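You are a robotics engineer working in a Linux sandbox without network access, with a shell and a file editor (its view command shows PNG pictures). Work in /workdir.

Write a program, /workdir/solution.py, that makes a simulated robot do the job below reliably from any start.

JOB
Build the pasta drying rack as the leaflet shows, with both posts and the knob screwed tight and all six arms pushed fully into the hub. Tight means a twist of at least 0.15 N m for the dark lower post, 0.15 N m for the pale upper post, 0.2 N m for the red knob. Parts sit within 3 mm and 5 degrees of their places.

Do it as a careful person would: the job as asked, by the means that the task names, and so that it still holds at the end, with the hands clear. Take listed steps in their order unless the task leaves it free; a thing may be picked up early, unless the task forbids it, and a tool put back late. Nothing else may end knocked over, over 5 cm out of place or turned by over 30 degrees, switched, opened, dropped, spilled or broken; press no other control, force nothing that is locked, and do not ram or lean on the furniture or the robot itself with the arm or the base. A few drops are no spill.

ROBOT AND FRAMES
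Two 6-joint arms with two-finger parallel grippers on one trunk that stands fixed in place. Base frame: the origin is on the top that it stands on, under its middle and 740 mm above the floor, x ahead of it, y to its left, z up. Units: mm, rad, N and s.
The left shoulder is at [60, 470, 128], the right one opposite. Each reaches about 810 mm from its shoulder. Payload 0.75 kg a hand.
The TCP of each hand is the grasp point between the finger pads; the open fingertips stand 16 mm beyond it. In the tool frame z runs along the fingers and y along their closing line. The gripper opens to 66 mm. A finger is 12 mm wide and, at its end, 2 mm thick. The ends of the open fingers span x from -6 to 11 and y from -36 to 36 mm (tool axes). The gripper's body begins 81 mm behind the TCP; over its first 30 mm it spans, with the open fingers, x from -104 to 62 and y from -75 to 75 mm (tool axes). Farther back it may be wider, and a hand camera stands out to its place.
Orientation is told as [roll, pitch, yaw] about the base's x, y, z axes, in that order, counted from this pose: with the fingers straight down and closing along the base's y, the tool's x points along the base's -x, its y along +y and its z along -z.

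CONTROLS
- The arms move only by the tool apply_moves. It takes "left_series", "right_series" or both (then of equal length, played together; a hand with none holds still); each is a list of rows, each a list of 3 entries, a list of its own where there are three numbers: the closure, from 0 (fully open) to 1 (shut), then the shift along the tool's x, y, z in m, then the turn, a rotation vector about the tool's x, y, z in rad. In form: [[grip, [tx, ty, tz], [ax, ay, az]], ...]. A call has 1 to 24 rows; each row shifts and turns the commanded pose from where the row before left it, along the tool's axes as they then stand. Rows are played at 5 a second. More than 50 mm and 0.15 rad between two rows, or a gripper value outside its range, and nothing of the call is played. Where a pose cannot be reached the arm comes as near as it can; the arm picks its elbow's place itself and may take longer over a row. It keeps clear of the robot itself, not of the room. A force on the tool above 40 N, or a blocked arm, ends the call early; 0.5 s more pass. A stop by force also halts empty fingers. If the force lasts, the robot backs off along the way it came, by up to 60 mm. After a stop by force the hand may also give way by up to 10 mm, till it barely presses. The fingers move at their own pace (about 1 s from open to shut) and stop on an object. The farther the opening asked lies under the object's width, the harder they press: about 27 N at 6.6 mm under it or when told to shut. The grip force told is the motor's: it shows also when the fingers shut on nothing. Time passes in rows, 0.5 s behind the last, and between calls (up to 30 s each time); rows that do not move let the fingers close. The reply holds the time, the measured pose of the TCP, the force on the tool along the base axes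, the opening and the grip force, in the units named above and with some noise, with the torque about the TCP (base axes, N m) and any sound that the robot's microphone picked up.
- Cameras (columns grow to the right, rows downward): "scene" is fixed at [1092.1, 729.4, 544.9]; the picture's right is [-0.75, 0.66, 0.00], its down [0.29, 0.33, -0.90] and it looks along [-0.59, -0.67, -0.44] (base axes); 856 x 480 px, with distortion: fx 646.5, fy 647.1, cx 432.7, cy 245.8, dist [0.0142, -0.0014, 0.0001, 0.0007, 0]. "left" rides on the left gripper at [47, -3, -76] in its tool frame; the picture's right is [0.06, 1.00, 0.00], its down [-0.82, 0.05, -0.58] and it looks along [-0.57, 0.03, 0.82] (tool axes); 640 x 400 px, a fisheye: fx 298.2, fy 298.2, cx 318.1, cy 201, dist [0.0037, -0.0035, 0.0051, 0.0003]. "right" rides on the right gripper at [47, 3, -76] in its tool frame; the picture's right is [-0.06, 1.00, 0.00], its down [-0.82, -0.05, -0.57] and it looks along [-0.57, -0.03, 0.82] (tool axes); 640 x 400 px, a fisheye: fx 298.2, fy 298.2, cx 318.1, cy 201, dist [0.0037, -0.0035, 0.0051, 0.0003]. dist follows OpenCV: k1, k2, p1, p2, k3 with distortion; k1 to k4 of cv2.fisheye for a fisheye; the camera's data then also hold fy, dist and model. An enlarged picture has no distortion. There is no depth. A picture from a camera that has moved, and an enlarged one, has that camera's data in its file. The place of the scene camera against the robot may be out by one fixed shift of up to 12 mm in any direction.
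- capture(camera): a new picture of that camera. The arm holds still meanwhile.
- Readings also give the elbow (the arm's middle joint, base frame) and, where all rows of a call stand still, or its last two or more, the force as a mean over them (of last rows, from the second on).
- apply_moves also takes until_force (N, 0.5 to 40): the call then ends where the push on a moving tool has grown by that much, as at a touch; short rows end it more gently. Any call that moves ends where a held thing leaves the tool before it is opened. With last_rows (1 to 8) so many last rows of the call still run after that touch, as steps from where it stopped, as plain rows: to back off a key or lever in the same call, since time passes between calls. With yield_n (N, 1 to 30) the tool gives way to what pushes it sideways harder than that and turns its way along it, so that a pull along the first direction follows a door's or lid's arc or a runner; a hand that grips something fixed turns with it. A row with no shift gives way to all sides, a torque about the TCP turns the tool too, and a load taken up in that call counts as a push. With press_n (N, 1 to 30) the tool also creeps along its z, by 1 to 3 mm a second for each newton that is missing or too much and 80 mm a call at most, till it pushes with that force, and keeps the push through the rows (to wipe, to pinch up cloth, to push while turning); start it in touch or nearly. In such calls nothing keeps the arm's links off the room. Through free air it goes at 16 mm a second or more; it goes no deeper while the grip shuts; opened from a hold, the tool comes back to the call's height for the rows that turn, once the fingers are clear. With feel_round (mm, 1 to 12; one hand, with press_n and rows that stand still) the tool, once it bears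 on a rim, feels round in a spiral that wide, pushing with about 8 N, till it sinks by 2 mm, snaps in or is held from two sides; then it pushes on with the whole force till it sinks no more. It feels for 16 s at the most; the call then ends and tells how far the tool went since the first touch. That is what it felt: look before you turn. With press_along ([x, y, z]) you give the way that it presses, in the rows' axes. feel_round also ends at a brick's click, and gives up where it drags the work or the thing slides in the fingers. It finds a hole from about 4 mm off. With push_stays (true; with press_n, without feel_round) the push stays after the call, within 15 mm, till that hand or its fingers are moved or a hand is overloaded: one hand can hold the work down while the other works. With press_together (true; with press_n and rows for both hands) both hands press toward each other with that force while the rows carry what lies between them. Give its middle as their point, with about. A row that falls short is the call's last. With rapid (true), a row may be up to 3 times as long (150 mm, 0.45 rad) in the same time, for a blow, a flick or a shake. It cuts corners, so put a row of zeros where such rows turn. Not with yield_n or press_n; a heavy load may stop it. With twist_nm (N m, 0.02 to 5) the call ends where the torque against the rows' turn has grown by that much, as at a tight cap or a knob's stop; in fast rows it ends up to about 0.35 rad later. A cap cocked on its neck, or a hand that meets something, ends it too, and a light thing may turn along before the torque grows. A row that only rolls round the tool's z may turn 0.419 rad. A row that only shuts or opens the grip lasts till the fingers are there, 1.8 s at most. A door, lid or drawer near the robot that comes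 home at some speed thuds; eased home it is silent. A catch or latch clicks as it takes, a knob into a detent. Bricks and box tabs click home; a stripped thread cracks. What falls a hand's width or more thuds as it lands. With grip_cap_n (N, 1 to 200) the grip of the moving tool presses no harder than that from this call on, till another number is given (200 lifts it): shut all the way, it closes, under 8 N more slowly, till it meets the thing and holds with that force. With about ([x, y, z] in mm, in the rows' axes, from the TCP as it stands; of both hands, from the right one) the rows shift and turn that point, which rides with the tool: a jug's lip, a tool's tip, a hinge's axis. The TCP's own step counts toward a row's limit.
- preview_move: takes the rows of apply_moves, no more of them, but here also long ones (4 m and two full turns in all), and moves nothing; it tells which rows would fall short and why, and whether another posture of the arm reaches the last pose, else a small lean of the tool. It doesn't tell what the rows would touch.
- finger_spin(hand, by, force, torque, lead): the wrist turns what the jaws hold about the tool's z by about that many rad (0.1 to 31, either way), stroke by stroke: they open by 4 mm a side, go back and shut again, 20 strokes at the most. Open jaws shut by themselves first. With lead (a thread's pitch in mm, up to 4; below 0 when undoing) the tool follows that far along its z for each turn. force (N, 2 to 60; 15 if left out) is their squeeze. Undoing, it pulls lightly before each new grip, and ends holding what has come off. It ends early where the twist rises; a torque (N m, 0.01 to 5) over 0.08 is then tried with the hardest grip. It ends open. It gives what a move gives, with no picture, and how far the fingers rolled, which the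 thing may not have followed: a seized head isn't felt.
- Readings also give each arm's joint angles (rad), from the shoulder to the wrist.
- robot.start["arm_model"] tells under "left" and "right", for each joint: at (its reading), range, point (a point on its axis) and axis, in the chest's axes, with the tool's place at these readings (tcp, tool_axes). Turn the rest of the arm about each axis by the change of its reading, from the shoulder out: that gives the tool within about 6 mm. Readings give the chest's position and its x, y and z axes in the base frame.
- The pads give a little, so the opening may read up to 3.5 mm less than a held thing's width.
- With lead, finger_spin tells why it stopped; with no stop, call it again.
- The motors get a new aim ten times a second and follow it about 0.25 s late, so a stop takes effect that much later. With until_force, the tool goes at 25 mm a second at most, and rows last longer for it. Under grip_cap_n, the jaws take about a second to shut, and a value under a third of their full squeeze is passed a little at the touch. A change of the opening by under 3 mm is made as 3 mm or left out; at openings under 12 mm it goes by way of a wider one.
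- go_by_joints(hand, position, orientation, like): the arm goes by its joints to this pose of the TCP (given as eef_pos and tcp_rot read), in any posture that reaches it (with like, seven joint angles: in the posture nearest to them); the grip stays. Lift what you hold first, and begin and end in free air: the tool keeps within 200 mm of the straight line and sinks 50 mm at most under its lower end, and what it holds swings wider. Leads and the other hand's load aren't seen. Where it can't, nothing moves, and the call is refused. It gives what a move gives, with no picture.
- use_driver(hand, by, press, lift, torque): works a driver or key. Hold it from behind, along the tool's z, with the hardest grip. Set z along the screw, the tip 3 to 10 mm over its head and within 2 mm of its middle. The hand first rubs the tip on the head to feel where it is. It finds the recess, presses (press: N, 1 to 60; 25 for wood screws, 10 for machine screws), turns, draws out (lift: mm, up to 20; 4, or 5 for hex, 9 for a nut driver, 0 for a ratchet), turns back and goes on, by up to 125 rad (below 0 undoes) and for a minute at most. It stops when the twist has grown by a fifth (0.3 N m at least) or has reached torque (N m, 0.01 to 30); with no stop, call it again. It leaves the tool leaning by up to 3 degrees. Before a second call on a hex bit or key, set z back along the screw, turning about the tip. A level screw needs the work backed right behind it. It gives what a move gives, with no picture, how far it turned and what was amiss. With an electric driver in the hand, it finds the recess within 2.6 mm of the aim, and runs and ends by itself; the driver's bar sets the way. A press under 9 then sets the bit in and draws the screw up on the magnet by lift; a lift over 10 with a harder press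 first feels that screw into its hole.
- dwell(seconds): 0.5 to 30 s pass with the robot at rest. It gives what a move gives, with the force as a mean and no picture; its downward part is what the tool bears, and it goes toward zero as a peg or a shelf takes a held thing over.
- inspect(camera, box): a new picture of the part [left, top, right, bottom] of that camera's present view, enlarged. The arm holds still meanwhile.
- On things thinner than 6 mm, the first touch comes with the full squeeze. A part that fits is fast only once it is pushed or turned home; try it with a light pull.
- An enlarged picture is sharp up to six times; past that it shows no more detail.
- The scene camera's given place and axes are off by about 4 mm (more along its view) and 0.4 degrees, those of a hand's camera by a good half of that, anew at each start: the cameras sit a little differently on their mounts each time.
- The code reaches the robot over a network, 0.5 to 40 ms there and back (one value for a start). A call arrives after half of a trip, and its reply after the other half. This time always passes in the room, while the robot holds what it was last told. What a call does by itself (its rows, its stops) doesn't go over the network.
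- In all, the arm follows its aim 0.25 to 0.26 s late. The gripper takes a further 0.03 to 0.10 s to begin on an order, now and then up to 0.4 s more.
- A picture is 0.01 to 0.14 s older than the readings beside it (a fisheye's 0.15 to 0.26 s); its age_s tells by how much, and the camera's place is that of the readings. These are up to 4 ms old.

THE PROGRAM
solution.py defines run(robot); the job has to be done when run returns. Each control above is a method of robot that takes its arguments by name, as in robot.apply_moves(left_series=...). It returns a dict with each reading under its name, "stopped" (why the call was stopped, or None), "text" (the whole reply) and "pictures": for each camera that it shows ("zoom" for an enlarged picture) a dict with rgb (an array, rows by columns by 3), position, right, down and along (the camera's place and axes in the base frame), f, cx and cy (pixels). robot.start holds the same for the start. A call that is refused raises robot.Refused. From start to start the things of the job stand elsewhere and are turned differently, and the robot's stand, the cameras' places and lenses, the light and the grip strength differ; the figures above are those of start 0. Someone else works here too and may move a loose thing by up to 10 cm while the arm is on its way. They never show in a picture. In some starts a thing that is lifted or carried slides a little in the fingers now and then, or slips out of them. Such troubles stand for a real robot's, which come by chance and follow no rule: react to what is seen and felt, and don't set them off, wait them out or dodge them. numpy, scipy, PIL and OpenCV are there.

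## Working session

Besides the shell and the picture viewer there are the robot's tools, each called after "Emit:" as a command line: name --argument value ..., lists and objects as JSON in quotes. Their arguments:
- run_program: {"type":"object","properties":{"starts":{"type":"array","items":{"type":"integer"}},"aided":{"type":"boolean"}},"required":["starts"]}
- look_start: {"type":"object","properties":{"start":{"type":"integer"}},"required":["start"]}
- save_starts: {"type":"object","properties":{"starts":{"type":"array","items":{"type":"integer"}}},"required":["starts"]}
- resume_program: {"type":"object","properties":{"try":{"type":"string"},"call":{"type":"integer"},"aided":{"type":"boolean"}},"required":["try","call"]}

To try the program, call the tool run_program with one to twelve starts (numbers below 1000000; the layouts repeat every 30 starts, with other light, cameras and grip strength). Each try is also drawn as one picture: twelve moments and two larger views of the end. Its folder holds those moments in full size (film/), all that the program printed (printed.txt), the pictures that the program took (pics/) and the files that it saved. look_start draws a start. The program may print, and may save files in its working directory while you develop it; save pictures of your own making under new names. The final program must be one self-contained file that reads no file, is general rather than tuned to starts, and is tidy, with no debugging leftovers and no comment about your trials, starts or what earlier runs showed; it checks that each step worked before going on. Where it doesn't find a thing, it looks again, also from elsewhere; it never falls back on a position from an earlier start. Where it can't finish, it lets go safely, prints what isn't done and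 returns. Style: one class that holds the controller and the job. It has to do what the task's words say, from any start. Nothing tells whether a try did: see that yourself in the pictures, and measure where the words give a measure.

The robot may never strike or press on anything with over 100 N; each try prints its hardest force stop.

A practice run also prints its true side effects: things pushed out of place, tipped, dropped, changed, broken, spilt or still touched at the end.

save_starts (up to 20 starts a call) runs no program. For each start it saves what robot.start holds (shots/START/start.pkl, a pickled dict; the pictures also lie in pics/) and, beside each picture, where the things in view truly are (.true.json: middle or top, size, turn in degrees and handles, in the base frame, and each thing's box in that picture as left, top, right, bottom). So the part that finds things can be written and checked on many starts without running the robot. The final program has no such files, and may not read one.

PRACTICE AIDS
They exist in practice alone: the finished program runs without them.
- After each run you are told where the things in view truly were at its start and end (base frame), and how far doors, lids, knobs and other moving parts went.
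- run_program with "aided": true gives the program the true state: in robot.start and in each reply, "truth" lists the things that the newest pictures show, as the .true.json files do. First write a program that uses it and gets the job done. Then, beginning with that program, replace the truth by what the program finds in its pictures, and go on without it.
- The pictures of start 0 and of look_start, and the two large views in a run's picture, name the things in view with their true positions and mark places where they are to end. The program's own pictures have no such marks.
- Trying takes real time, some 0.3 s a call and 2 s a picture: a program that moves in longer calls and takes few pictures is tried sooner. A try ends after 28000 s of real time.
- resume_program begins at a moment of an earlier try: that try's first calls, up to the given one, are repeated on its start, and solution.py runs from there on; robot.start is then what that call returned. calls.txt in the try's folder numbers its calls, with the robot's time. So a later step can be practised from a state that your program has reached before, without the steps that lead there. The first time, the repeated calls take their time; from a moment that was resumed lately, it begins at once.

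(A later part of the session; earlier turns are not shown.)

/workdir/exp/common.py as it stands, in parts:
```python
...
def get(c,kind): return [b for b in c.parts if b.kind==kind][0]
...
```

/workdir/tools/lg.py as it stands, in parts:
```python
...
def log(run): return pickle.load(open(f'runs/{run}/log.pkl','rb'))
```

```bash
cd /workdir && cat exp/common.py exp/e20.py tools/hooks.py tools/build.py tools/lg.py
```

```text
def from_truth(c,robot,rng=np.random.default_rng(0)):
    T=robot.start['truth']; T=T['things'] if isinstance(T,dict) else T
    for b in truth_bodies(T):
        at=shifted(b.at,np.r_[rng.normal(0,1,2),0])
        c.add_body(b.kind,at,(6,6,0.3),(0.1,0.1,2 if b.kind in('arm','hub','tray') else 0))
    for side in (1,-1):
        D=sorted([b for b in c.parts if b.kind=='arm' and b.at[1,3]*side>0],key=lambda b:b.at[0,3])
        if len(D)==3 and not any(b.kind=='tray' and b.at[1,3]*side>0 for b in c.fixtures):
            x=unit((D[2].at-D[0].at)[:3,3]*[1,1,0]); c.add_body('tray',pose(D[1].at[:3,3]*[1,1,0]-46*x,frame(EZ,x)),(6,6,0.3),(0.1,0.1,2))
    for t in T:
        if 'leaflet' in t['name']:
            R=turn(EZ*rad(wrap(t['yaw']-90,180))); c.add_body('leaflet',pose(np.r_[t['centre'][:2],0]+R[:,0]*96.5,R),0,0)
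    return T
def report(c):
    for a in c.arms: say(a.name,'off',np.degrees(a.joints.errors[:6]),'wan',np.degrees(a.joints.errors[6:]),'sd',np.degrees(np.sqrt(np.diag(c.belief.covariance)[a.joints.index][:6])),'mount',a.camera.links[-1].at[:3,3])
def get(c,kind): return [b for b in c.parts if b.kind==kind][0]
def prelude(robot):
    c=RackBuilder(robot); T=from_truth(c,robot)
    for a in c.arms: c.take_bearings(a); c.calibrate_mount(a); c.park(a)
    things=c.parts+[b for b in c.fixtures if b.kind=='tray']
    V=[c.picture(c.scene,np.array([[x,y,z] for x in(330,690) for y in ys for z in (0,60)],float)) for ys in ((130,450),(-130,130),(-450,-130))]
    c.look(things,V)
    for a in c.arms:
        for q in c.lookouts(a): c.travel(a,q); c.look(things,[c.picture(a.camera)])
        c.park(a)
    report(c); return c

def tt(c,word):
    t=[t for t in truth(c) if word in t['name']]
    return [(x['centre'],x['yaw'],x['tilt'],x['foot_top_z']) for x in t]
def st(c,a,*w): say(*w,'tool',a.joints.at[:3,3],'z',a.joints.at[:3,2],'q6 %.2f'%a.q[5],'F',a.force,'T',a.torque,'open',a.opening,a.squeeze)

STARTS={0: [334, 253, 274, 389, -625, 207], 1: [368, 254, 220, 344, -86, 219], 2: [362, 389, 296, 392, -619, 206], 3: [307, 331, 333, 290, 3, 218], 4: [352, 226, 252, 373, -656, 209], 5: [288, 303, 349, 396, -610, 205], 6: [314, 164, 266, 345, -80, 219], 7: [312, 168, 252, 366, -666, 206], 8: [399, 430, 248, 394, -614, 206], 9: [270, 763, 270, 371, -659, 206], 10: [396, 327, 249, 397, -605, 208], 11: [205, 696, 294, 380, -643, 210], 12: [430, 384, 221, 347, -70, 219], 13: [316, 275, 323, 400, -601, 205], 14: [386, 320, 253, 384, -635, 206], 15: [348, 233, 220, 335, -116, 219], 16: [290, 302, 350, 348, -64, 218], 17: [232, 786, 260, 392, -620, 209], 18: [303, 289, 343, 286, -53, 273], 19: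 [373, 296, 252, 385, -634, 206]}
OVERLAY=False
VARIANT={}
def dow(c):
    T=tt(c,'arm'); H=tt(c,'hub')
    if not H: return 'nohub'
    h=np.array(H[0][0]); return 'hub',H[0],[('r %.1f az %.0f'%(norm((t[0]-h)[:2]),np.degrees(azimuth(t[0]-h))),t[0][2],t[3]) for t in T if t[0][2]>100],'low',[t[0] for t in T if t[0][2]<18]
def main(robot):
    global OVERLAY
    c=RackBuilder(robot); key=round(robot.start['left_eef_pos'][0]/3),round(robot.start['right_eef_pos'][1]/3)
    n=min(STARTS,key=lambda k:norm(np.array(STARTS[k])-np.r_[robot.start['left_eef_pos'],robot.start['right_eef_pos']]))
    pinch=[2.0,4.0,7.0,10.0] if n%2 else [2.0]; say('start',n,pinch)
    c.build_stand(); OVERLAY=True
    orig=c.spoke_poses
    for rnd,ends in enumerate(((-1,-1),(1,1),(-1,1))):
        c.look_at_hub([],(),4.0)
        free=[h for h in range(6) if h not in c.spokes]
        h=max(free,key=lambda k:c.hole_way(k)@heading(rad(100))); holes=(h,(h+3)%6); say('ROUND',rnd,ends,holes,np.degrees(azimuth(c.hole_way(h))),dow(c))
        for a,hole,end in zip(c.arms,holes,ends):
            d=min([b for b in c.dowels if b not in c.rack and b.at[1,3]*a.side>0 and c.knows(b)],key=lambda b:b.at[0,3])
            P=c.spoke_poses(hole,15).reshape(2,48,4,4)[0 if d.at[1,2]*end<0 else 1]
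            def get_it():
                if not a.load: c.fetch(d,P,c.hole_way(hole)*40,[a])
                c.park(a)
            try: c.persist(get_it)
            except RuntimeError: say('other end'); P=c.spoke_poses(hole,15); c.persist(get_it)
        tools=[c.present(a,hole) for a,hole in zip(c.arms,holes)]; w=c.hole_way(h)
        def F(): return [round(float(a.force@np.cross(EZ,heading(a.q[0]))/(a.side*w@np.cross(EZ,heading(a.q[0])))),1) for a in c.arms]
        def watch(f):
            ok=c.look_at_hub(c.arms,[k for k in holes if k in c.spokes]); D=[a.load or c.spokes[k] for a,k in zip(c.arms,holes)]
            ang=[np.degrees(np.sign(d.at[:3,2]@c.hole_way(k))*np.array([d.at[:3,2]@np.cross(EZ,c.hole_way(k)),d.at[2,2]])).round(1) for d,k in zip(D,holes)]
            say('PUSH',f,ok,'hub',c.hub.at[:3,3].round(1),'yaw %.1f'%np.degrees(azimuth(c.hole_way(h))),'depth',[round(c.tip_in_hole(d,k)[2],1) for d,k in zip(D,holes)],'ang',*ang,'F',F(),'hands',[round(float(a.side*w@(a.joints.at-c.hub.at)[:3,3]),1) for a in c.arms])
        c.press_inward(tools,w,pinch+[1.0],watch)
        for a,k in zip(c.arms,holes): c.leave_in_hole(a,k)
        for a in c.arms: c.slide(a,backed(a.joints.at,35),8.0)
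        c.look_at_hub(c.arms,holes,4.0); watch('released'); say('TRUTH',dow(c)); checkpoint(c,'pinch%d'%rnd)
        ok=c.push_home(holes,[3,6,9,12,15,18,21,24,27,30,20,10,2],watch); watch('after'); say('TRUTH',dow(c))
        if rnd<2:
            ok=c.turn_rack(holes,wrap(azimuth(c.hole_way(h))+rad(60-100))); say('TURNED',ok,np.degrees(azimuth(c.hole_way(h))),c.hub.at[:3,3],dow(c),tt(c,'foot'),tt(c,'knob'))
        for a in c.arms: c.park(a)
    say('END',dow(c))
import time,traceback,pickle,os
np.set_printoptions(precision=2,suppress=True,linewidth=220)
LOG=[]; TXT=open('log.txt','w'); BASE=[0]; KEEP_PICS=False; OVERLAY=False
def say(*a):
    print('[%d]'%(len(LOG)+BASE[0]),*[('%.2f'%x if isinstance(x,float) else x) for x in a],file=TXT); TXT.flush()
_call=RackBuilder.call
def call(self,name,**kw):
    t0=time.time(); r=_call(self,name,**kw); t0=time.time()-t0
    d={k:v for k,v in r.items() if k not in('pictures','truth')}; d['call']=name; d['real']=t0; d['kw']=kw; d['n']=len(LOG)+1+BASE[0]
    d['aim']=[a.aim.copy() for a in self.arms]; d['q']=[a.q.copy() for a in self.arms]; d['lead']=[a.lead.copy() for a in self.arms]
    if KEEP_PICS: d['pics']=r.get('pictures')
    LOG.append(d); self.reply={k:v for k,v in r.items() if k!='pictures'}
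    if 'heard' in r['text'] or 'sound' in r['text'].lower(): say('  TEXT',[l for l in r['text'].split('\n') if 'heard' in l or 'sound' in l.lower()])
    if r.get('stopped'): say('  STOP',r['stopped'])
    return r
RackBuilder.call=call
_look=RackBuilder.look
def look(self,bodies,views):
    views=[v for v in views if v is not None]; before=[b.at.copy() for b in bodies]; tools=[a.joints.at.copy() for a in self.arms]
    t=time.time(); r=_look(self,bodies,views); n=len(LOG)+BASE[0]
    say('  look %.1fs'%(time.time()-t),' '.join('%s%s%s'%(b.kind,'+' if b in r else '-',getattr(b,'support',np.zeros(0)).astype(int).tolist())+('%s'%(b.at[:3,3]-p[:3,3]).round(1) if len(bodies)<4 else '') for b,p in zip(bodies,before)).replace(', ','/') if len(bodies)<6 else '%d of %d'%(len(r),len(bodies)),'tool',*['%.1f'%norm(a.joints.at[:3,3]-p[:3,3]) for a,p in zip(self.arms,tools)])
    if OVERLAY and views:
        ims=[draw(v,chained(v.links),[b for b in bodies]) for v in views]; ims=[cv2.resize(i,(int(i.shape[1]*560/i.shape[0]),560)) for i in ims]
        cv2.imwrite('look_%04d.jpg'%n,np.hstack(ims),[1,85])
    return r
RackBuilder.look=look
def checkpoint(c,name):
    r=c.robot; c.robot=None; n=len(LOG)+BASE[0]; pickle.dump((n,c.__dict__),open('state_%s.pkl'%name,'wb')); c.robot=r; say('CHECKPOINT',name,n)
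def resumed(robot,path):
    c=RackBuilder.__new__(RackBuilder); BASE[0],d=pickle.load(open(path,'rb')); c.__dict__.update(d); c.robot=robot
    for a in c.arms: a.sent=a.asked
    return c
def truth(c,cam='scene'):
    T=c.call('capture',camera=cam).get('truth',[]); T=T['things'] if isinstance(T,dict) else T
    return T
def tell(c,*words):
    say('truth',[(t['name'],t['centre'],t['yaw'],t['tilt']) for t in truth(c) if any(w in t['name'] for w in words)])
def run(robot):
    t=time.time()
    try: main(robot)
    except Exception: say(traceback.format_exc()); print(traceback.format_exc()[-300:])
    say('real',time.time()-t); pickle.dump(LOG,open('log.pkl','wb'))
# usage: build.py exp.py [upto]  -> solution.py = library + dev hooks + experiment
import sys; sys.path.insert(0,'/workdir/tools'); import dv
src=dv.source(sys.argv[2] if len(sys.argv)>2 else 'y')
out=src+'\n'+open('/workdir/tools/draw.py').read()+'\n'+open('/workdir/tools/hooks.py').read()+'\n'+open('/workdir/exp/common.py').read()+'\n'+open(sys.argv[1]).read()
compile(out,'s','exec'); open('/workdir/solution.py','w').write(out)
import sys,time,copy; sys.path.insert(0,'/workdir/tools'); import dv; dv.load(globals()); exec(open('tools/draw.py').read()); exec(open('tools/fake.py').read())
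def state(path):
    c=RackBuilder.__new__(RackBuilder); n,d=pickle.load(open(path,'rb')); c.__dict__.update(d); return c
def log(run): return pickle.load(open(f'runs/{run}/log.pkl','rb'))
```

```bash
cd /workdir && grep -v "^\[.*\]   look" runs/024_start7/log.txt | cut -c1-260 | head -50; echo ------; grep -v "   end " runs/024_start4/log.txt | cut -c1-260 | tail -60
```

```text
[0] start 7 [2.0, 4.0, 7.0, 10.0]
[43]   STOP stopped in row 14 (left hand): the held thing left the tool; the commanded pose is now the measured one
[43] TROUBLE place_foot the left arm was stopped Traceback (most recent call last):
  File "solution.py", line 2080, in persist
    return step(*arguments)
  File "solution.py", line 1721, in place_foot
    self.drag(*plan)
    ~~~~~~~~~^^^^^^^
  File "solution.py", line 1741, in drag
    self.lower(arm, shifted(start, way), 8.0, 3)
    ~~~~~~~~~~^^^^^^^^^^^^^^^^^^^^^^^^^^^^^^^^^^
  File "solution.py", line 1685, in lower
    self.slide(arm, tool, stride)
    ~~~~~~~~~~^^^^^^^^^^^^^^^^^^^
  File "solution.py", line 1203, in slide
    raise RuntimeError(f"the {arm.name} arm was stopped")
RuntimeError: the left arm was stopped

[63]   STOP stopped in row 8 (left hand): the held thing left the tool; the commanded pose is now the measured one
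[63] TROUBLE place_foot the left arm was stopped 
[82]   STOP stopped in row 8 (left hand): the held thing left the tool; the commanded pose is now the measured one
[82] TROUBLE place_foot the left arm was stopped 
[98]   STOP stopped in row 11 (left hand): the held thing left the tool; the commanded pose is now the measured one
[98] TROUBLE place_foot the left arm was stopped 
[115]   STOP stopped in row 13 (left hand): the held thing left the tool; the commanded pose is now the measured one
[115] TROUBLE place_foot the left arm was stopped 
[115] Traceback (most recent call last):
  File "solution.py", line 2164, in run
    try: main(robot)
         ~~~~^^^^^^^
  File "solution.py", line 2213, in main
    c.build_stand(); OVERLAY=True
    ~~~~~~~~~~~~~^^
  File "solution.py", line 2089, in build_stand
    self.persist(self.place_foot)
    ~~~~~~~~~~~~^^^^^^^^^^^^^^^^^
  File "solution.py", line 2080, in persist
    return step(*arguments)
  File "solution.py", line 1721, in place_foot
    self.drag(*plan)
    ~~~~~~~~~^^^^^^^
  File "solution.py", line 1741, in drag
    self.lower(arm, shifted(start, way), 8.0, 3)
    ~~~~~~~~~~^^^^^^^^^^^^^^^^^^^^^^^^^^^^^^^^^^
  File "solution.py", line 1685, in lower
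    self.slide(arm, tool, stride)
    ~~~~~~~~~~^^^^^^^^^^^^^^^^^^^
  File "solution.py", line 1203, in slide
    raise RuntimeError(f"the {arm.name} arm was stopped")
RuntimeError: the left arm was stopped
------
[176] TROUBLE mount the upper post is not seen over its stud Traceback (most recent call last):
  File "solution.py", line 2080, in persist
    return step(*arguments)
  File "solution.py", line 1833, in mount
    self.set_on_stud(holder or self.fetch(body, self.foot.at @ seat_poses(body.kind)))
    ~~~~~~~~~~~~~~~~^^^^^^^^^^^^^^^^^^^^^^^^^^^^^^^^^^^^^^^^^^^^^^^^^^^^^^^^^^^^^^^^^^
  File "solution.py", line 1810, in set_on_stud
    look()
    ~~~~^^
  File "solution.py", line 1805, in look
    raise RuntimeError(f"the {name} is not seen over its stud")
RuntimeError: the upper post is not seen over its stud

[181]   look 0.1s foot+[[189/208]][ 0.3  0.1 -0. ] tool 1.5 0.0
[183]   look 0.2s pale+[[199/211]/[233/250]][-0.1  0.3 -2.1] tool 1.7 0.3
[187]   look 0.2s pale+[[166/210]/[118/131]][-1.5 -1.1  3.2] foot-[[0/0]/[0/0]][-0.1 -0.  -0. ] dark-[[0/0]/[0/0]][-0.1 -0.   0. ] tool 3.5 0.0
[189]   look 0.3s pale+[[171/210]/[117/130]][-0.3 -0.3  0. ] foot-[[0/0]/[0/0]][-0.7 -0.3 -0. ] dark-[[0/0]/[0/0]][-0.7 -0.3 -0. ] tool 0.3 0.0
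[191]   look 0.2s pale+[[171/210]/[118/131]][-0.1 -0.2  0. ] foot-[[0/0]/[0/0]][-0.2 -0.2 -0. ] dark-[[0/0]/[0/0]][-0.2 -0.2 -0. ] tool 0.1 0.0
[191] TROUBLE mount the upper post is not seen over its stud 
[196]   look 0.1s foot+[[185/204]][ 1.2  0.6 -0. ] tool 1.3 0.0
[198]   look 0.2s pale+[[197/209]/[231/252]][ 0.4  0.7 -0.5] tool 0.8 0.0
[202]   look 0.2s pale+[[179/210]/[131/141]][-1.2 -1.1  2.3] foot-[[0/0]/[0/0]][-0.1 -0.1  0. ] dark-[[0/0]/[0/0]][-0.1 -0.1  0. ] tool 2.7 0.0
[204]   look 0.2s pale+[[178/210]/[133/143]][-0.2 -0.3  0. ] foot-[[0/0]/[0/0]][-0.   0.3  0. ] dark-[[0/0]/[0/0]][-0.   0.3  0. ] tool 0.3 0.0
[206]   look 0.3s pale+[[177/211]/[135/142]][-0.1 -0.1 -0. ] foot-[[0/0]/[0/0]][0.1 0.1 0. ] dark-[[0/0]/[0/0]][0.1 0.1 0. ] tool 0.1 0.0
[206] TROUBLE mount the upper post is not seen over its stud 
[211]   look 0.1s foot+[[189/206]][0.4 0.  0. ] tool 1.1 0.0
[213]   look 0.2s pale+[[200/211]/[230/249]][ 0.2  0.5 -0.4] tool 0.5 0.0
[217]   look 0.3s pale+[[178/209]/[135/145]][-0.8 -0.7  2.2] foot-[[0/0]/[0/0]][-0.1  0.1  0. ] dark-[[0/0]/[0/0]][-0.1  0.1  0. ] tool 2.3 0.0
[219]   look 0.3s pale+[[178/209]/[138/146]][-0.2 -0.2  0. ] foot-[[0/0]/[0/0]][-0.8 -0.2 -0. ] dark-[[0/0]/[0/0]][-0.8 -0.2 -0. ] tool 0.2 0.0
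[221]   look 0.3s pale+[[178/209]/[140/151]][-0.1 -0.1 -0. ] foot-[[0/0]/[0/0]][-0.2 -1.3 -0. ] dark-[[0/0]/[0/0]][-0.2 -1.3 -0. ] tool 0.1 0.0
[221] TROUBLE mount the upper post is not seen over its stud 
[226]   look 0.1s foot+[[181/200]][ 1.1  1.2 -0. ] tool 1.0 0.0
[228]   look 0.2s pale+[[122/202]/[146/202]][-1.   0.5 -0.6] tool 0.7 0.0
[232]   look 0.3s pale+[[171/200]/[150/160]][-0.8  0.5  0.2] foot-[[0/0]/[0/0]][-0.2  0.4 -0. ] dark-[[0/0]/[0/0]][-0.2  0.4 -0. ] tool 2.1 0.0
[234]   look 0.3s pale+[[185/210]/[151/159]][-0.3 -0.2 -0. ] foot-[[0/0]/[0/0]][-0.5 -0.7 -0. ] dark-[[0/0]/[0/0]][-0.5 -0.7 -0. ] tool 0.3 0.0
[236]   look 0.3s pale+[[182/210]/[149/159]][-0. -0. -0.] foot-[[0/0]/[0/0]][ 0.1  0.  -0. ] dark-[[0/0]/[0/0]][ 0.1  0.  -0. ] tool 0.0 0.0
[236] TROUBLE mount the upper post is not seen over its stud 
[236] Traceback (most recent call last):
  File "solution.py", line 2164, in run
    try: main(robot)
         ~~~~^^^^^^^
  File "solution.py", line 2213, in main
    c.build_stand(); OVERLAY=True
    ~~~~~~~~~~~~~^^
  File "solution.py", line 2091, in build_stand
    self.persist(self.mount, body)
    ~~~~~~~~~~~~^^^^^^^^^^^^^^^^^^
  File "solution.py", line 2080, in persist
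    return step(*arguments)
  File "solution.py", line 1833, in mount
    self.set_on_stud(holder or self.fetch(body, self.foot.at @ seat_poses(body.kind)))
    ~~~~~~~~~~~~~~~~^^^^^^^^^^^^^^^^^^^^^^^^^^^^^^^^^^^^^^^^^^^^^^^^^^^^^^^^^^^^^^^^^^
  File "solution.py", line 1810, in set_on_stud
    look()
    ~~~~^^
  File "solution.py", line 1805, in look
    raise RuntimeError(f"the {name} is not seen over its stud")
RuntimeError: the upper post is not seen over its stud

[236] real 808.13
```

```bash
cd /workdir && cat src/c_views.py src/d_fit.py src/g_find.py
```

```text
# ---------------------------------------------------------------- pictures

def make_view(picture):
    axes = np.column_stack([picture["right"], picture["down"], picture["along"]]).astype(float)
    return Record(rgb=np.asarray(picture["rgb"]), told=pose(picture["position"], Rotation.from_matrix(axes).as_matrix()),
                  focal=np.array([picture["f"], picture.get("fy", picture["f"])], float),
                  centre=np.array([picture["cx"], picture["cy"]], float), model=picture.get("model", "pinhole"),
                  dist=np.asarray(picture.get("dist", np.zeros(5)), float))


def to_pixels(view, local):
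    """Pixels of points given in the camera's own frame."""
    xy, z = local[..., :2], local[..., 2:]
    k = view.dist
    if view.model == "fisheye":
        r = norm(xy, axis=-1, keepdims=True) + 1e-9
        t = np.arctan2(r, z)
        xy = xy / r * t * (1 + t ** 2 * (k[0] + t ** 2 * (k[1] + t ** 2 * (k[2] + t ** 2 * k[3]))))
    else:
        xy = xy / np.maximum(z, 1.0)
        if view.model == "radial":
            x, y = xy[..., 0], xy[..., 1]
            r2 = np.minimum(x * x + y * y, 2.0)
            gain = 1 + r2 * (k[0] + r2 * (k[1] + r2 * k[4]))
            xy = np.stack([x * gain + 2 * k[2] * x * y + k[3] * (r2 + 2 * x * x),
                           y * gain + k[2] * (r2 + 2 * y * y) + 2 * k[3] * x * y], -1)
    return view.centre + xy * view.focal


def project(view, camera, points):
    return to_pixels(view, apply(inv(camera), points))


def in_picture(view, pixels, margin=0.0):
    size = np.array(view.rgb.shape[1::-1])
    fits = ((pixels >= margin) & (pixels <= size - 1 - margin)).all(-1)
    if view.model == "fisheye":
        fits &= norm(pixels - view.centre, axis=-1) < 1.07 * view.focal[0] - margin
    return fits


def sample(image, pixels):
    flat = pixels.reshape(-1, 2).astype(np.float32)
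    grid = np.pad(flat, ((0, -len(flat) % 512 or 512), (0, 0))).reshape(-1, 512, 2)
    values = cv2.remap(image, grid, None, cv2.INTER_LINEAR, borderMode=cv2.BORDER_REPLICATE)
    return values.reshape((-1,) + image.shape[2:])[:len(flat)].reshape(pixels.shape[:-1] + image.shape[2:])


# Colours as (ln red/green, ln green/blue, ln brightness) against the table's: mean, spread, slope of first on second.
COLOURS = [
    ("table", (0.0, 0.0, -0.05), (0.018, 0.03, 0.22), 0.3),
    ("table", (0.01, 0.02, -0.6), (0.025, 0.06, 0.35), 0.3),
    ("marble", (-0.05, -0.12, 0.1), (0.022, 0.04, 0.25), 0.3),
    ("marble", (-0.03, -0.06, -0.3), (0.022, 0.05, 0.3), 0.3),
    ("blue", (-0.25, -0.37, -0.7), (0.04, 0.07, 0.4), 0.6),
    ("pale", (0.11, 0.14, -0.1), (0.03, 0.07, 0.3), 0.45),
    ("pale", (0.17, 0.23, -0.6), (0.035, 0.1, 0.3), 0.45),
    ("dark", (0.28, 0.05, -1.2), (0.05, 0.14, 0.4), 0.4),
    ("dark", (0.11, -0.08, -0.5), (0.04, 0.05, 0.3), 0.4),
    ("red", (0.9, 0.0, -0.9), (0.18, 0.14, 0.5), 0.0),
    ("black", (-0.03, -0.03, -1.6), (0.04, 0.12, 0.5), 0.3),
]
MATERIALS = ["table", "marble", "blue", "pale", "dark", "red", "black"]


def colour_coordinates(rgb, table):
    v = np.log(rgb + np.float32(4)) - np.log(table + 4).astype(np.float32)
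    return v[..., 0] - v[..., 1], v[..., 1] - v[..., 2], v @ np.float32([0.3, 0.5, 0.2])


def table_colour(view):
    """The colour of the table top in a camera's whole picture."""
    grid = np.mgrid[345:690:4, -560:560:4, 0:1].reshape(3, -1).T
    pixels = project(view, view.told, grid)
    rgb = sample(view.rgb, pixels[in_picture(view, pixels, 3)]).astype(float)
    a, b, _ = colour_coordinates(rgb, np.ones(3))
    plain = (rgb.max(1) > 100) & (a + b > 0.1) & (a < 0.2)
    return np.median(rgb[plain], axis=0) if plain.sum() > 200 else None


def read_picture(view, table):
    """Adds to a view the chance of each material at each pixel, and the image in which edges are sought."""
    a, b, y = colour_coordinates(cv2.GaussianBlur(view.rgb.astype(np.float32), (0, 0), 0.8), table)
    plain = (np.abs(a) < 0.03) & (np.abs(b) < 0.05) & (y > -0.5)
    if plain.mean() > 0.05:
        y = y - np.percentile(y[plain], 65)
    noise = 0.012 * np.exp(-np.clip(y, -2.5, 0) * 0.8)
    chance = {name: 0 for name in MATERIALS}
    for name, mean, spread, slope in COLOURS:
        sa, sb = np.hypot(spread[0], noise), np.hypot(spread[1], noise)
        d = ((a - mean[0] - slope * (b - mean[1])) / sa) ** 2 + ((b - mean[1]) / sb) ** 2 + ((y - mean[2]) / spread[2]) ** 2
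        chance[name] = chance[name] + (1 + d / 12) ** -7 / (sa * sb * spread[2])
    total = sum(chance.values()) + 0.5
    view.chance = {name: (value / total).astype(np.float32) for name, value in chance.items()}
    v = np.log(view.rgb.astype(np.float32) + 25)
    view.tones = cv2.GaussianBlur(v + 1.5 * (v - v.mean(2, keepdims=True)), (0, 0), 0.6)
    return view


# ---------------------------------------------------------------- what is known, and how surely

def make_belief():
    """A Kalman filter over links. A link is a pose (six unknowns, along its own axes) or an arm (twelve: a lasting
    and a wandering error of each joint's reading). Cameras and parts are placed by chains of links."""
    return Record(links=[], covariance=np.zeros((0, 0)))


def link(at, belief=None, arm=None):
    item = Record(at=at.copy(), belief=belief, arm=arm, errors=np.zeros(12))
    if belief is not None:
        first, size = len(belief.covariance), 12 if arm else 6
        item.index = slice(first, first + size)
        belief.links.append(item)
        belief.covariance = np.pad(belief.covariance, (0, size))
    return item


def chained(links):
    t = np.eye(4)
    for item in links:
        t = t @ item.at
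    return t


def blur(item, shift, tilt, axes=np.eye(3), about=None):
    """Makes a link less sure by a shift (mm) and a tilt (degrees); axes and about are in the link's parent frame."""
    r = item.at[:3, :3].T @ axes
    lever = np.zeros(3) if about is None else -apply(inv(item.at), about)
    turns = r * rad(tilt)
    factor = np.block([[r * shift, np.cross(turns.T, lever).T], [np.zeros((3, 3)), turns]])
    item.belief.covariance[item.index, item.index] += factor @ factor.T


def reset(item, at):
    """Gives a link a new pose, and drops all that was known of it."""
    item.at = at.copy()
    item.belief.covariance[item.index] = 0
    item.belief.covariance[:, item.index] = 0


def place_tool(item):
    item.at = forward(item.arm, item.arm.q + item.errors[:6] + item.errors[6:])


def let_wander(item, keep):
    """Keeps only that share of what was known about an arm's wandering errors."""
    part, covariance = slice(item.index.start + 6, item.index.stop), item.belief.covariance
    item.errors[6:] *= keep
    covariance[part] *= keep
    covariance[:, part] *= keep
    covariance[part, part] += np.diag((1 - keep ** 2) * JOINT_WANDER ** 2)
    place_tool(item)


def snapshot(belief):
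    return [(item.at.copy(), item.errors.copy()) for item in belief.links], belief.covariance.copy()


def restore(belief, state, drift=None):
    """Sets the belief back to a snapshot, or to that far from it."""
    belief.covariance = state[1].copy()
    for item, (at, errors) in zip(belief.links, state[0]):
        d = np.zeros(12) if drift is None else drift[item.index]
        if item.arm:
            item.errors = errors + d
            place_tool(item)
        else:
            item.at = at @ pose(d[:3], turn(d[3:6]))


def sensitivity(belief, links, points, directions):
    """How far points that ride on a chain of links move along the directions, for each unknown."""
    rows, t = np.zeros((len(points), len(belief.covariance))), np.eye(4)
    for item in links:
        t = t @ item.at
        if item.belief is belief:
            twist = np.hstack([directions, np.cross(points - t[:3, 3], directions)])
            if item.arm:
                rows[:, item.index] = np.tile(twist @ jacobian(item.arm, item.arm.q + item.errors[:6]), 2)
            else:
                rows[:, item.index] = (twist.reshape(-1, 2, 3) @ t[:3, :3]).reshape(-1, 6)
    return rows


def spread(belief, links, others, point, directions=np.eye(3)):
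    """The largest standard deviation (mm) of a point on one chain of links against another chain."""
    points = np.tile(point, (len(directions), 1))
    rows = sensitivity(belief, links, points, directions) - sensitivity(belief, others, points, directions)
    return float(np.sqrt(max(np.linalg.eigvalsh(rows @ belief.covariance @ rows.T)[-1], 0.0)))


# ---------------------------------------------------------------- fitting outlines to pictures

def visible_outline(view, body, bodies, spacing=5.0):
    camera = chained(view.links)
    eye = camera[:3, 3]
    if unit(middle(body) - eye) @ camera[:3, 2] < 0.1:
        return None
    scale = view.focal[0] / max(norm(middle(body) - eye), 40.0)
    edge = outline(body.kind, apply(inv(body.at), eye), max(spacing / scale, bound(body.kind) / 45))
    world = apply(body.at, edge.point)
    pixel = project(view, camera, world)
    keep = in_picture(view, pixel, 4) & (unit(world - eye) @ camera[:3, 2] > 0.3)
    keep[keep] = ~hidden(world[keep], eye, bodies)
    if keep.sum() < 6:
        return None
    world, pixel = world[keep], pixel[keep]
    along, out = (project(view, camera, world + 0.05 * d[keep] @ body.at[:3, :3].T) - pixel
                  for d in (edge.tangent, edge.outward))
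    along = unit(along)
    normal = np.column_stack([along[:, 1], -along[:, 0]])
    normal *= np.where((normal * out).sum(1) < 0, -1, 1)[:, None]
    beside = world + unit(edge.outward[keep]) @ body.at[:3, :3].T * 1.2
    backed = hidden(eye + (beside - eye) * 3, eye, [b for b in bodies if COLOUR_OF[b.kind] == COLOUR_OF[body.kind]])
    return Record(view=view, body=body, point=edge.point[keep], pixel=pixel, along=along, normal=normal, scale=scale,
                  rim=edge.rim[keep] & ~backed, material=edge.material[keep], share=keep.mean())


def material_chance(view, materials, pixels):
    result = np.full(pixels.shape[:-1], 0.5, np.float32)
    for name in set(materials) - {"steel"}:
        result[materials == name] = sample(view.chance[name], pixels[materials == name])
    return result


def pixel_rows(belief, seen, normal):
    """The outline's pixels as the belief now has them, and how far each unknown moves them along the normals."""
    camera = chained(seen.view.links)
    world = apply(chained(seen.body.links), seen.point)
    local = apply(inv(camera), world)
    pixel = to_pixels(seen.view, local)
    slope = np.column_stack([((to_pixels(seen.view, local + 0.01 * e) - pixel) * normal).sum(1) / 0.01
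                             for e in np.eye(3)]) @ camera[:3, :3].T
    return pixel, sensitivity(belief, seen.body.links, world, slope) - sensitivity(belief, seen.view.links, world, slope)


def thinned(seen, count):
    """At most about count points of an outline's rim, with the rarer directions favoured."""
    use = np.flatnonzero(seen.rim & (seen.material != "steel"))
    if len(use) > count:
        crowd = (np.abs(seen.normal[use] @ seen.normal[use].T) > 0.9).sum(1) ** -0.5
        use = use[np.unique(np.searchsorted(np.cumsum(crowd), (np.arange(count) + 0.5) / count * crowd.sum()))]
    return Record(view=seen.view, body=seen.body, scale=seen.scale, point=seen.point[use], normal=seen.normal[use],
                  material=seen.material[use])


def search(belief, group):
    """Tries many states of the belief, along the few directions in which it leaves the outlines of one view most in
    doubt, for the one that best lays them on their colours. Returns that as rough matches, and how good it is."""
    group = [seen for seen in (thinned(seen, max(24, 110 // len(group))) for seen in group) if len(seen.point) >= 6]
    if not group:
        return [], 0.0
    parts = [[pixel_rows(belief, seen, axis) for axis in np.eye(2)] for seen in group]
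    pixel = np.vstack([across[0] for across, _ in parts])
    rows = np.vstack([np.stack([across[1], down[1]], 1) for across, down in parts]).reshape(2 * len(pixel), -1)
    sizes, modes = np.linalg.eigh(rows @ belief.covariance @ rows.T)
    modes = (modes[:, -5:] * np.sqrt(np.maximum(sizes[-5:], 0))).T.reshape(5, -1, 2)
    doubt = np.sqrt((modes ** 2).sum((0, 2)).mean())
    if doubt < 1.5:
        return [], 0.0
    normal, material = (np.concatenate([getattr(seen, name) for seen in group]) for name in ("normal", "material"))
    thickness = np.concatenate([np.full(len(seen.point), THICKNESS[seen.body.kind] * seen.scale) for seen in group])
    chance = np.random.default_rng(0)
    tried = np.zeros((1, 5))
    for width, count in ((1.4, int(np.clip(12 * doubt ** 2, 200, 2500))), (0.4, 400), (0.15, 250), (0.05, 150)):
        tried = np.vstack([tried, tried[np.arange(count) % len(tried)] + chance.normal(0, width, (count, 5))])
        at = pixel[:, None] + np.tensordot(tried, modes, 1).swapaxes(0, 1)
        depth = (normal * np.clip(np.minimum(0.5 * width * doubt, thickness), 1.5, None)[:, None])[:, None]
        gain = material_chance(group[0].view, material, at - depth) - material_chance(group[0].view, material, at + depth)
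        score = gain.mean(0) - 0.003 * (tried ** 2).sum(1)
        tried = tried[np.argsort(-score)[:max(2, int(12 * width))]]
    targets = np.split(pixel + np.tensordot(tried[0], modes, 1), np.cumsum([len(seen.point) for seen in group])[:-1])
    matches = []
    for seen, target in zip(group, targets):
        noise = np.hypot(1.5, 0.12 * doubt)
        matches += [Record(view=seen.view, body=seen.body, point=seen.point, target=target, slack=4 * doubt + 6,
                           normal=np.tile(axis, (len(target), 1)), weight=np.full(len(target), 2 / len(pixel) / noise ** 2))
                    for axis in np.eye(2)]
    return (matches if score.max() > 0.1 else []), float(score.max())


def find_edges(seen, span):
    """For each outline point the offset along its normal to the likeliest edge, and how sure that is."""
    steps = np.arange(-span - 4, span + 4.01, 0.5)
    line = seen.pixel[:, None] + seen.normal[:, None] * steps[:, None]
    tones = sum(sample(seen.view.tones, line + seen.along[:, None] * k) for k in (-1.5, 0, 1.5)) / 3
    own = material_chance(seen.view, seen.material, line)
    slope = norm(tones[:, 9:-7] - tones[:, 7:-9], axis=2)
    within, beyond = ((own[:, a:a + slope.shape[1]] + own[:, b:b + slope.shape[1]]) / 2 for a, b in ((1, 4), (12, 15)))
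    covered = sample(seen.view.chance["black"], line[:, 3:3 + slope.shape[1]]) * (seen.body.kind != "finger")
    beyond = np.where(seen.rim[:, None], 1 - 0.8 * beyond, 0.3 + 0.7 * beyond)
    offsets = steps[8:-8]
    quality = slope ** 2 / (slope ** 2 + 0.035 ** 2) * np.minimum(0.15 + 1.5 * within, 1) * beyond * (1 - 0.8 * covered)
    quality[:, 1:-1] *= (slope[:, 1:-1] >= slope[:, 2:]) & (slope[:, 1:-1] >= slope[:, :-2])
    quality[:, [0, -1]] = 0
    pick = np.clip((quality * slope ** 0.3 * np.exp(-(offsets / span) ** 2)).argmax(1), 1, len(offsets) - 2)
    rows = np.arange(len(pick))
    left, mid, right = (slope[rows, pick + k] for k in (-1, 0, 1))
    refined = np.clip(0.25 * (right - left) / np.maximum(2 * mid - left - right, 1e-6), -0.25, 0.25)
    return offsets[pick] + refined, quality[rows, pick] * np.where(seen.material == "steel", 0.5, 1.0)


def solve(belief, prior, drift, matches, rounds=3):
    """Moves the links so that outline points meet their edges (robust Gauss-Newton); returns their drift."""
    for _ in range(rounds):
        information, pull = np.zeros_like(prior[1]), np.zeros(len(drift))
        for seen in matches:
            pixel, rows = pixel_rows(belief, seen, seen.normal)
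            miss = ((seen.target - pixel) * seen.normal).sum(1)
            weight = seen.weight / (1 + (miss / seen.slack) ** 2) ** 2
            information += rows.T @ (rows * weight[:, None])
            pull += rows.T @ (weight * miss)
        posterior = np.linalg.solve(np.eye(len(drift)) + prior[1] @ information, prior[1])
        drift = posterior @ (pull + information @ drift)
        restore(belief, prior, drift)
        belief.covariance = (posterior + posterior.T) / 2
    return drift


def fit(belief, views, bodies, others=(), spans=(3.0, 1.6, 0.8, 0.4, 0.0)):
    """Updates the belief from the bodies' outlines in the views. Each body gets its support: how many of its
    outline's points were found, and how many lay open to view. The others only hide things."""
    everything = list(bodies) + [b for b in others if b not in bodies]

    def outlines():
        for body in everything:
            body.at = chained(body.links)
        found = (visible_outline(view, body, everything) for view in views for body in bodies)
        return [seen for seen in found if seen is not None]

    prior, drift, rough = snapshot(belief), np.zeros(len(belief.covariance)), []
    for together in (True, False, False) if len(bodies) > 1 else (False, False):
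        found = outlines()
        groups = [[seen for seen in found if seen.view is view] for view in views] if together else [[s] for s in found]
        fresh = [match for group in groups if group for match in search(belief, group)[0]]
        rough = [old for old in rough if not any(m.view is old.view and m.body is old.body for m in fresh)] + fresh
        if fresh:
            drift = solve(belief, prior, drift, rough)
        for item in (body.links[-1] for body in bodies if together and body.links[-1].belief is belief):
            belief.covariance[item.index, item.index] += prior[1][item.index, item.index]
    for level, span in enumerate(spans):
        matches = outlines()
        for seen in matches:
            reach = np.ceil(min(max(span * seen.scale, 1 + len(spans) - level), 16.0))
            seen.offset, seen.quality = find_edges(seen, reach)
            seen.target = seen.pixel + seen.normal * seen.offset[:, None]
            noise = np.hypot(0.3, ROUGHNESS.get(seen.body.kind, 0.1) * seen.scale) + 0.25 * (reach - 2)
            seen.slack = max(0.8 * reach, 2.5 * noise)
            seen.weight = seen.quality * min(1.0, 30 / len(seen.pixel)) / noise ** 2
        drift = solve(belief, prior, drift, matches)
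    for body in everything:
        body.at = chained(body.links)
    for body in bodies:
        body.support = np.zeros((len(views), 2))
    for seen in matches:
        pixel = project(seen.view, chained(seen.view.links), apply(seen.body.at, seen.point))
        miss = ((seen.target - pixel) * seen.normal).sum(1)
        good = (seen.quality > 0.3) & (np.abs(miss) < max(1.3, (0.3 + ROUGHNESS.get(seen.body.kind, 0.1)) * seen.scale))
        open_to_view = (sample(seen.view.chance["black"], pixel - 3 * seen.normal) < 0.5) | (seen.body.kind == "finger")
        index = [view is seen.view for view in views].index(True)
        seen.body.support[index] = good.sum(), ((open_to_view & seen.rim & (seen.material != "steel")) | good).sum()


def confirmed(body):
    """Whether at least one view of the last fit bore the body out."""
    good, shown = body.support.T
    return bool(((good >= 14) & (good > 0.6 * shown)).any())

# ---------------------------------------------------------------- finding things on the table

# The stretch of the table (x from, x to, y to either side) in which each kind is sought.
GROUNDS = {"foot": (330, 680, 280), "tray": (400, 640, 480), "leaflet": (220, 380, 240)}
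TABLE = (170, 674, 476)


def lying(kind, angle):
    """The pose of a part on its side, with its middle over the origin and its top that way."""
    height, way = {"dark": 16.5, "pale": 14.2, "knob": 17, "hub": 30, "arm": 6}[kind], heading(angle)
    return pose(EZ * height - way * sum(SPAN[kind][:2]) / 2, frame(way, EZ))


def resting_poses(kind):
    """The poses in which a thing can rest on the table, with its middle over the origin."""
    if kind in ("tray", "leaflet"):
        return [pose(r=turn(EZ * rad(a))) for a in (range(-42, 43, 6) if kind == "tray" else range(-20, 21, 4))]
    spins = [turn(EZ * rad(a)) for a in (range(0, 60, 15) if kind == "hub" else [0])]
    poses = [pose(r=r) for r in spins if kind != "arm"]
    if kind in ("knob", "hub"):
        poses += [pose(EZ * SPAN[kind][1], r @ DOWN) for r in spins]
    if kind != "foot":
        step = {"dark": 12, "pale": 10, "knob": 30, "hub": 20, "arm": 6}[kind]
        poses += [lying(kind, rad(a)) for a in range(0, 180 if kind == "arm" else 360, step)]
    return poses


def floor_under(bodies, point):
    return max([TRAY_FLOOR for b in bodies if b.kind == "tray" and tray_distance(apply(inv(b.at), point)) < 0]
               + [SEATS["dark"][0] for b in bodies if b.kind == "foot" and norm((b.at[:3, 3] - point)[:2]) < 72], default=0.0)


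def allow_for_rest(body, shift):
    """Makes a newly found thing as unsure as its way of resting leaves it."""
    upright = abs(body.at[2, 2]) > 0.9
    spin = 0 if upright and body.kind not in ("hub", "tray", "leaflet") else 5
    lift = 5.0 if not upright else 0.8 if body.kind == "leaflet" else 0.3
    blur(body.links[-1], (shift, shift, lift), (lift, lift, spin), about=middle(body))


def unclaimed(view, kind, known):
    """The chance of a kind's colour at each pixel, but for where known things of that colour or the leaflet are."""
    chance, camera = view.chance[COLOUR_OF[kind]].copy(), chained(view.links)
    for body in known:
        if COLOUR_OF[body.kind] == COLOUR_OF[kind] or body.kind == "leaflet":
            edge = apply(body.at, outline(body.kind, apply(inv(body.at), camera[:3, 3]), 6.0).point)
            if (unit(edge - camera[:3, 3]) @ camera[:3, 2]).min() > 0.1:
                hull = cv2.convexHull(project(view, camera, edge).round().astype(np.int32))
                cv2.fillConvexPoly(chance, hull, 0.15)
    return chance


def sweep(view, kind, known):
    """Lays a kind's outline, in each resting pose, wherever a view shows its colour. Returns (score, pose) pairs."""
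    camera, chance = chained(view.links), unclaimed(view, kind, known)
    start, end, side = GROUNDS.get(kind, TABLE)
    cell, step = 56.0, 0.8 * min(THICKNESS[kind], 10)
    shifts = np.mgrid[-cell / 2:cell / 2:step, -cell / 2:cell / 2:step, 0:1].reshape(3, -1).T
    poses, found = resting_poses(kind), []
    for place in np.mgrid[start:end + cell / 2:cell, -side:side + cell / 2:cell, 0:1].reshape(3, -1).T:
        place = place + EZ * floor_under(known, place) * (kind not in GROUNDS)
        centres = project(view, camera, place + shifts + EZ * 15)
        tinted = sample(chance, centres) * in_picture(view, centres) > 0.5
        if unit(place - camera[:3, 3]) @ camera[:3, 2] < 0.4 or tinted.sum() * step ** 2 < 130:
            continue
        for at in (shifted(rest, place) for rest in poses):
            body = part(kind, link(at))
            seen = visible_outline(view, body, [body], 9.0)
            if seen is None or seen.share < 0.3:
                continue
            seen = thinned(seen, 40)
            world = apply(at, seen.point)
            pixel = project(view, camera, world)
            slopes = [(project(view, camera, world + 14 * e) - project(view, camera, world - 14 * e)) / 28 for e in (EX, EY)]
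            at_shifts = pixel + np.tensordot(shifts[:, :2], np.array(slopes), 1)
            depth = seen.normal * max(0.6 * min(THICKNESS[kind], 10) * seen.scale, 1.5)
            gain = (sample(chance, at_shifts - depth) - sample(chance, at_shifts + depth)) * in_picture(view, at_shifts)
            score = gain.sum(1) / max(len(pixel), 20)
            found.append((score.max(), shifted(at, shifts[score.argmax()])))
    return [pair for pair in found if pair[0] > 0.18]


def guesses(views, kind, known, count):
    """The likeliest different poses of a thing of this kind."""
    best = []
    for _, at in sorted((pair for view in views for pair in sweep(view, kind, known)), key=lambda pair: -pair[0]):
        if len(best) < count and all(norm(at[:3, 3] - old[:3, 3]) > min(0.5 * bound(kind), 25) or at[:3, 2] @ old[:3, 2] < 0.85
                                     for old in best):
            best.append(at)
    return best


def colour_gain(view, body, known):
    """By how much a body's colour is likelier just within its outline than just beyond, and over how many points."""
    seen = visible_outline(view, body, [body, *known])
    if seen is None:
        return 0.0, 0
    use = seen.rim & (seen.material != "steel")
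    depth = seen.normal[use] * max(2.5 * seen.scale, 2.0)
    within, beyond = (material_chance(view, seen.material[use], seen.pixel[use] + side * depth) for side in (-1, 1))
    return float((within - beyond).sum()), use.sum()
```

```bash
cd /workdir && cat > scratch/a1.py <<'E'
exec(open('tools/lg.py').read())
L=log('024_start7')
for d in L[33:66]:
    print(d['n'],d['call'],len(d['kw'].get('left_series',[])),d.get('left_eef_pos'),d.get('left_tcp_rot'),d.get('left_ft_force'),d.get('left_opening'),d.get('left_grasp_force'),(d.get('stopped') or '')[:20])
E
python3 scratch/a1.py; grep "look" runs/024_start7/log.txt | sed -n 25,60p | cut -c1-200; ls runs/024_start7 runs/024_start7/film
```

```text
34 apply_moves 4 [615.8, -14.6, 41.8] [-0.028, -1.085, -1.047] [5.1, -3.4, -2.4] 30.0 0.0 
35 apply_moves 4 [615.8, -14.5, 42.0] [-0.019, -1.085, -1.056] [5.0, -2.4, -2.8] 30.0 0.1 
36 apply_moves 4 [615.4, -15.0, 43.2] [-0.028, -1.089, -1.049] [4.5, -2.8, -2.9] 30.0 0.0 
37 apply_moves 4 [615.6, -14.5, 42.4] [-0.019, -1.082, -1.058] [3.4, -1.4, -3.2] 30.0 0.0 
38 apply_moves 4 [615.7, -15.1, 43.6] [-0.021, -1.089, -1.056] [4.9, -3.8, -3.1] 30.0 0.0 
39 inspect 0 None None None None None 
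40 apply_moves 5 [622.2, -26.6, 44.9] [-0.024, -1.09, -1.052] [-17.5, 11.4, 4.9] 30.0 0.0 
41 apply_moves 4 [622.1, -25.7, 37.2] [-0.021, -1.086, -1.052] [-4.9, 2.4, 2.3] 30.0 0.1 
42 apply_moves 1 [621.9, -25.9, 37.2] [-0.021, -1.086, -1.052] [-8.0, 5.3, 3.3] 7.2 32.8 
43 apply_moves 24 [545.5, -21.1, 38.7] [-0.032, -1.098, -1.039] [-0.3, -0.2, 0.1] 0.0 25.5 stopped in row 14 (l
44 dwell 0 [545.5, -21.0, 38.7] [-0.024, -1.098, -1.045] [0.1, -0.3, -0.5] 0.0 25.6 
45 dwell 0 [545.5, -21.0, 38.7] [-0.023, -1.098, -1.047] [1.4, 0.1, -0.2] 0.0 25.9 
46 apply_moves 24 [312.7, 498.3, 254.9] [-0.079, -0.276, -0.121] [9.2, 0.9, 4.2] 0.0 26.1 
47 apply_moves 5 [284.3, 519.7, 256.2] [-0.022, -0.222, -0.002] [4.5, 1.9, 5.3] 0.0 26.1 
48 inspect 0 None None None None None 
49 inspect 0 None None None None None 
50 inspect 0 None None None None None 
51 inspect 0 None None None None None 
52 apply_moves 24 [578.9, 64.4, 110.6] [0.059, -0.817, -0.475] [-11.7, 11.5, 0.7] 30.0 0.1 
53 apply_moves 5 [556.8, -0.2, 79.4] [0.026, -0.862, -0.541] [-8.6, 11.5, -0.9] 30.0 0.1 
54 inspect 0 None None None None None 
55 apply_moves 9 [576.1, -7.6, 51.4] [0.021, -0.848, -0.536] [-10.9, 12.3, -0.4] 30.0 0.0 
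56 apply_moves 4 [577.7, -5.8, 46.9] [0.024, -0.843, -0.538] [-11.1, 11.3, 0.6] 30.0 0.1 
57 apply_moves 4 [579.3, -5.1, 47.1] [0.019, -0.85, -0.531] [9.1, -10.9, -1.8] 30.0 0.1 
58 inspect 0 None None None None None 
59 apply_moves 5 [587.2, -11.3, 40.7] [0.025, -0.846, -0.538] [-12.4, 13.7, 0.7] 30.0 0.1 
60 apply_moves 4 [588.1, -11.8, 39.4] [0.015, -0.852, -0.531] [0.8, -0.7, 1.7] 30.0 0.1 
61 apply_moves 4 [587.5, -10.4, 37.7] [0.023, -0.841, -0.532] [3.2, -3.0, 0.9] 30.0 0.1 
62 apply_moves 1 [587.8, -10.3, 37.9] [0.024, -0.845, -0.532] [0.8, -0.7, 1.2] 7.2 33.0 
63 apply_moves 24 [532.6, -8.9, 37.1] [0.029, -0.848, -0.534] [-5.9, 9.1, 0.1] 0.0 25.7 stopped in row 8 (le
64 dwell 0 [532.6, -9.0, 37.2] [0.029, -0.848, -0.534] [-4.1, 5.2, -0.2] 0.0 25.9 
65 dwell 0 [532.6, -9.1, 37.3] [0.029, -0.848, -0.534] [-4.1, 5.8, -0.7] 0.0 26.1 
66 apply_moves 24 [350.6, 513.1, 244.7] [0.047, -0.245, -0.009] [9.9, 0.9, 3.7] 0.0 25.8 
[103]   look 0.1s foot-[[16/136]][0. 0. 0.] tool 0.1 0.0
[109]   look 0.1s foot+[[141/173]][-3.6  2.1 -0. ] tool 0.4 0.1
[112]   look 0.1s foot+[[58/74]][ 0.1 -0.  -0. ] tool 0.5 0.0
runs/024_start7:
calls.txt
film
film.png
log.pkl
log.txt
pics
printed.txt
solution.py

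runs/024_start7/film:
00_0s.png
01_8s.png
02_42s.png
03_61s.png
04_79s.png
05_91s.png
06_116s.png
07_132s.png
08_149s.png
09_167s.png
10_206s.png
11_217s.png
```

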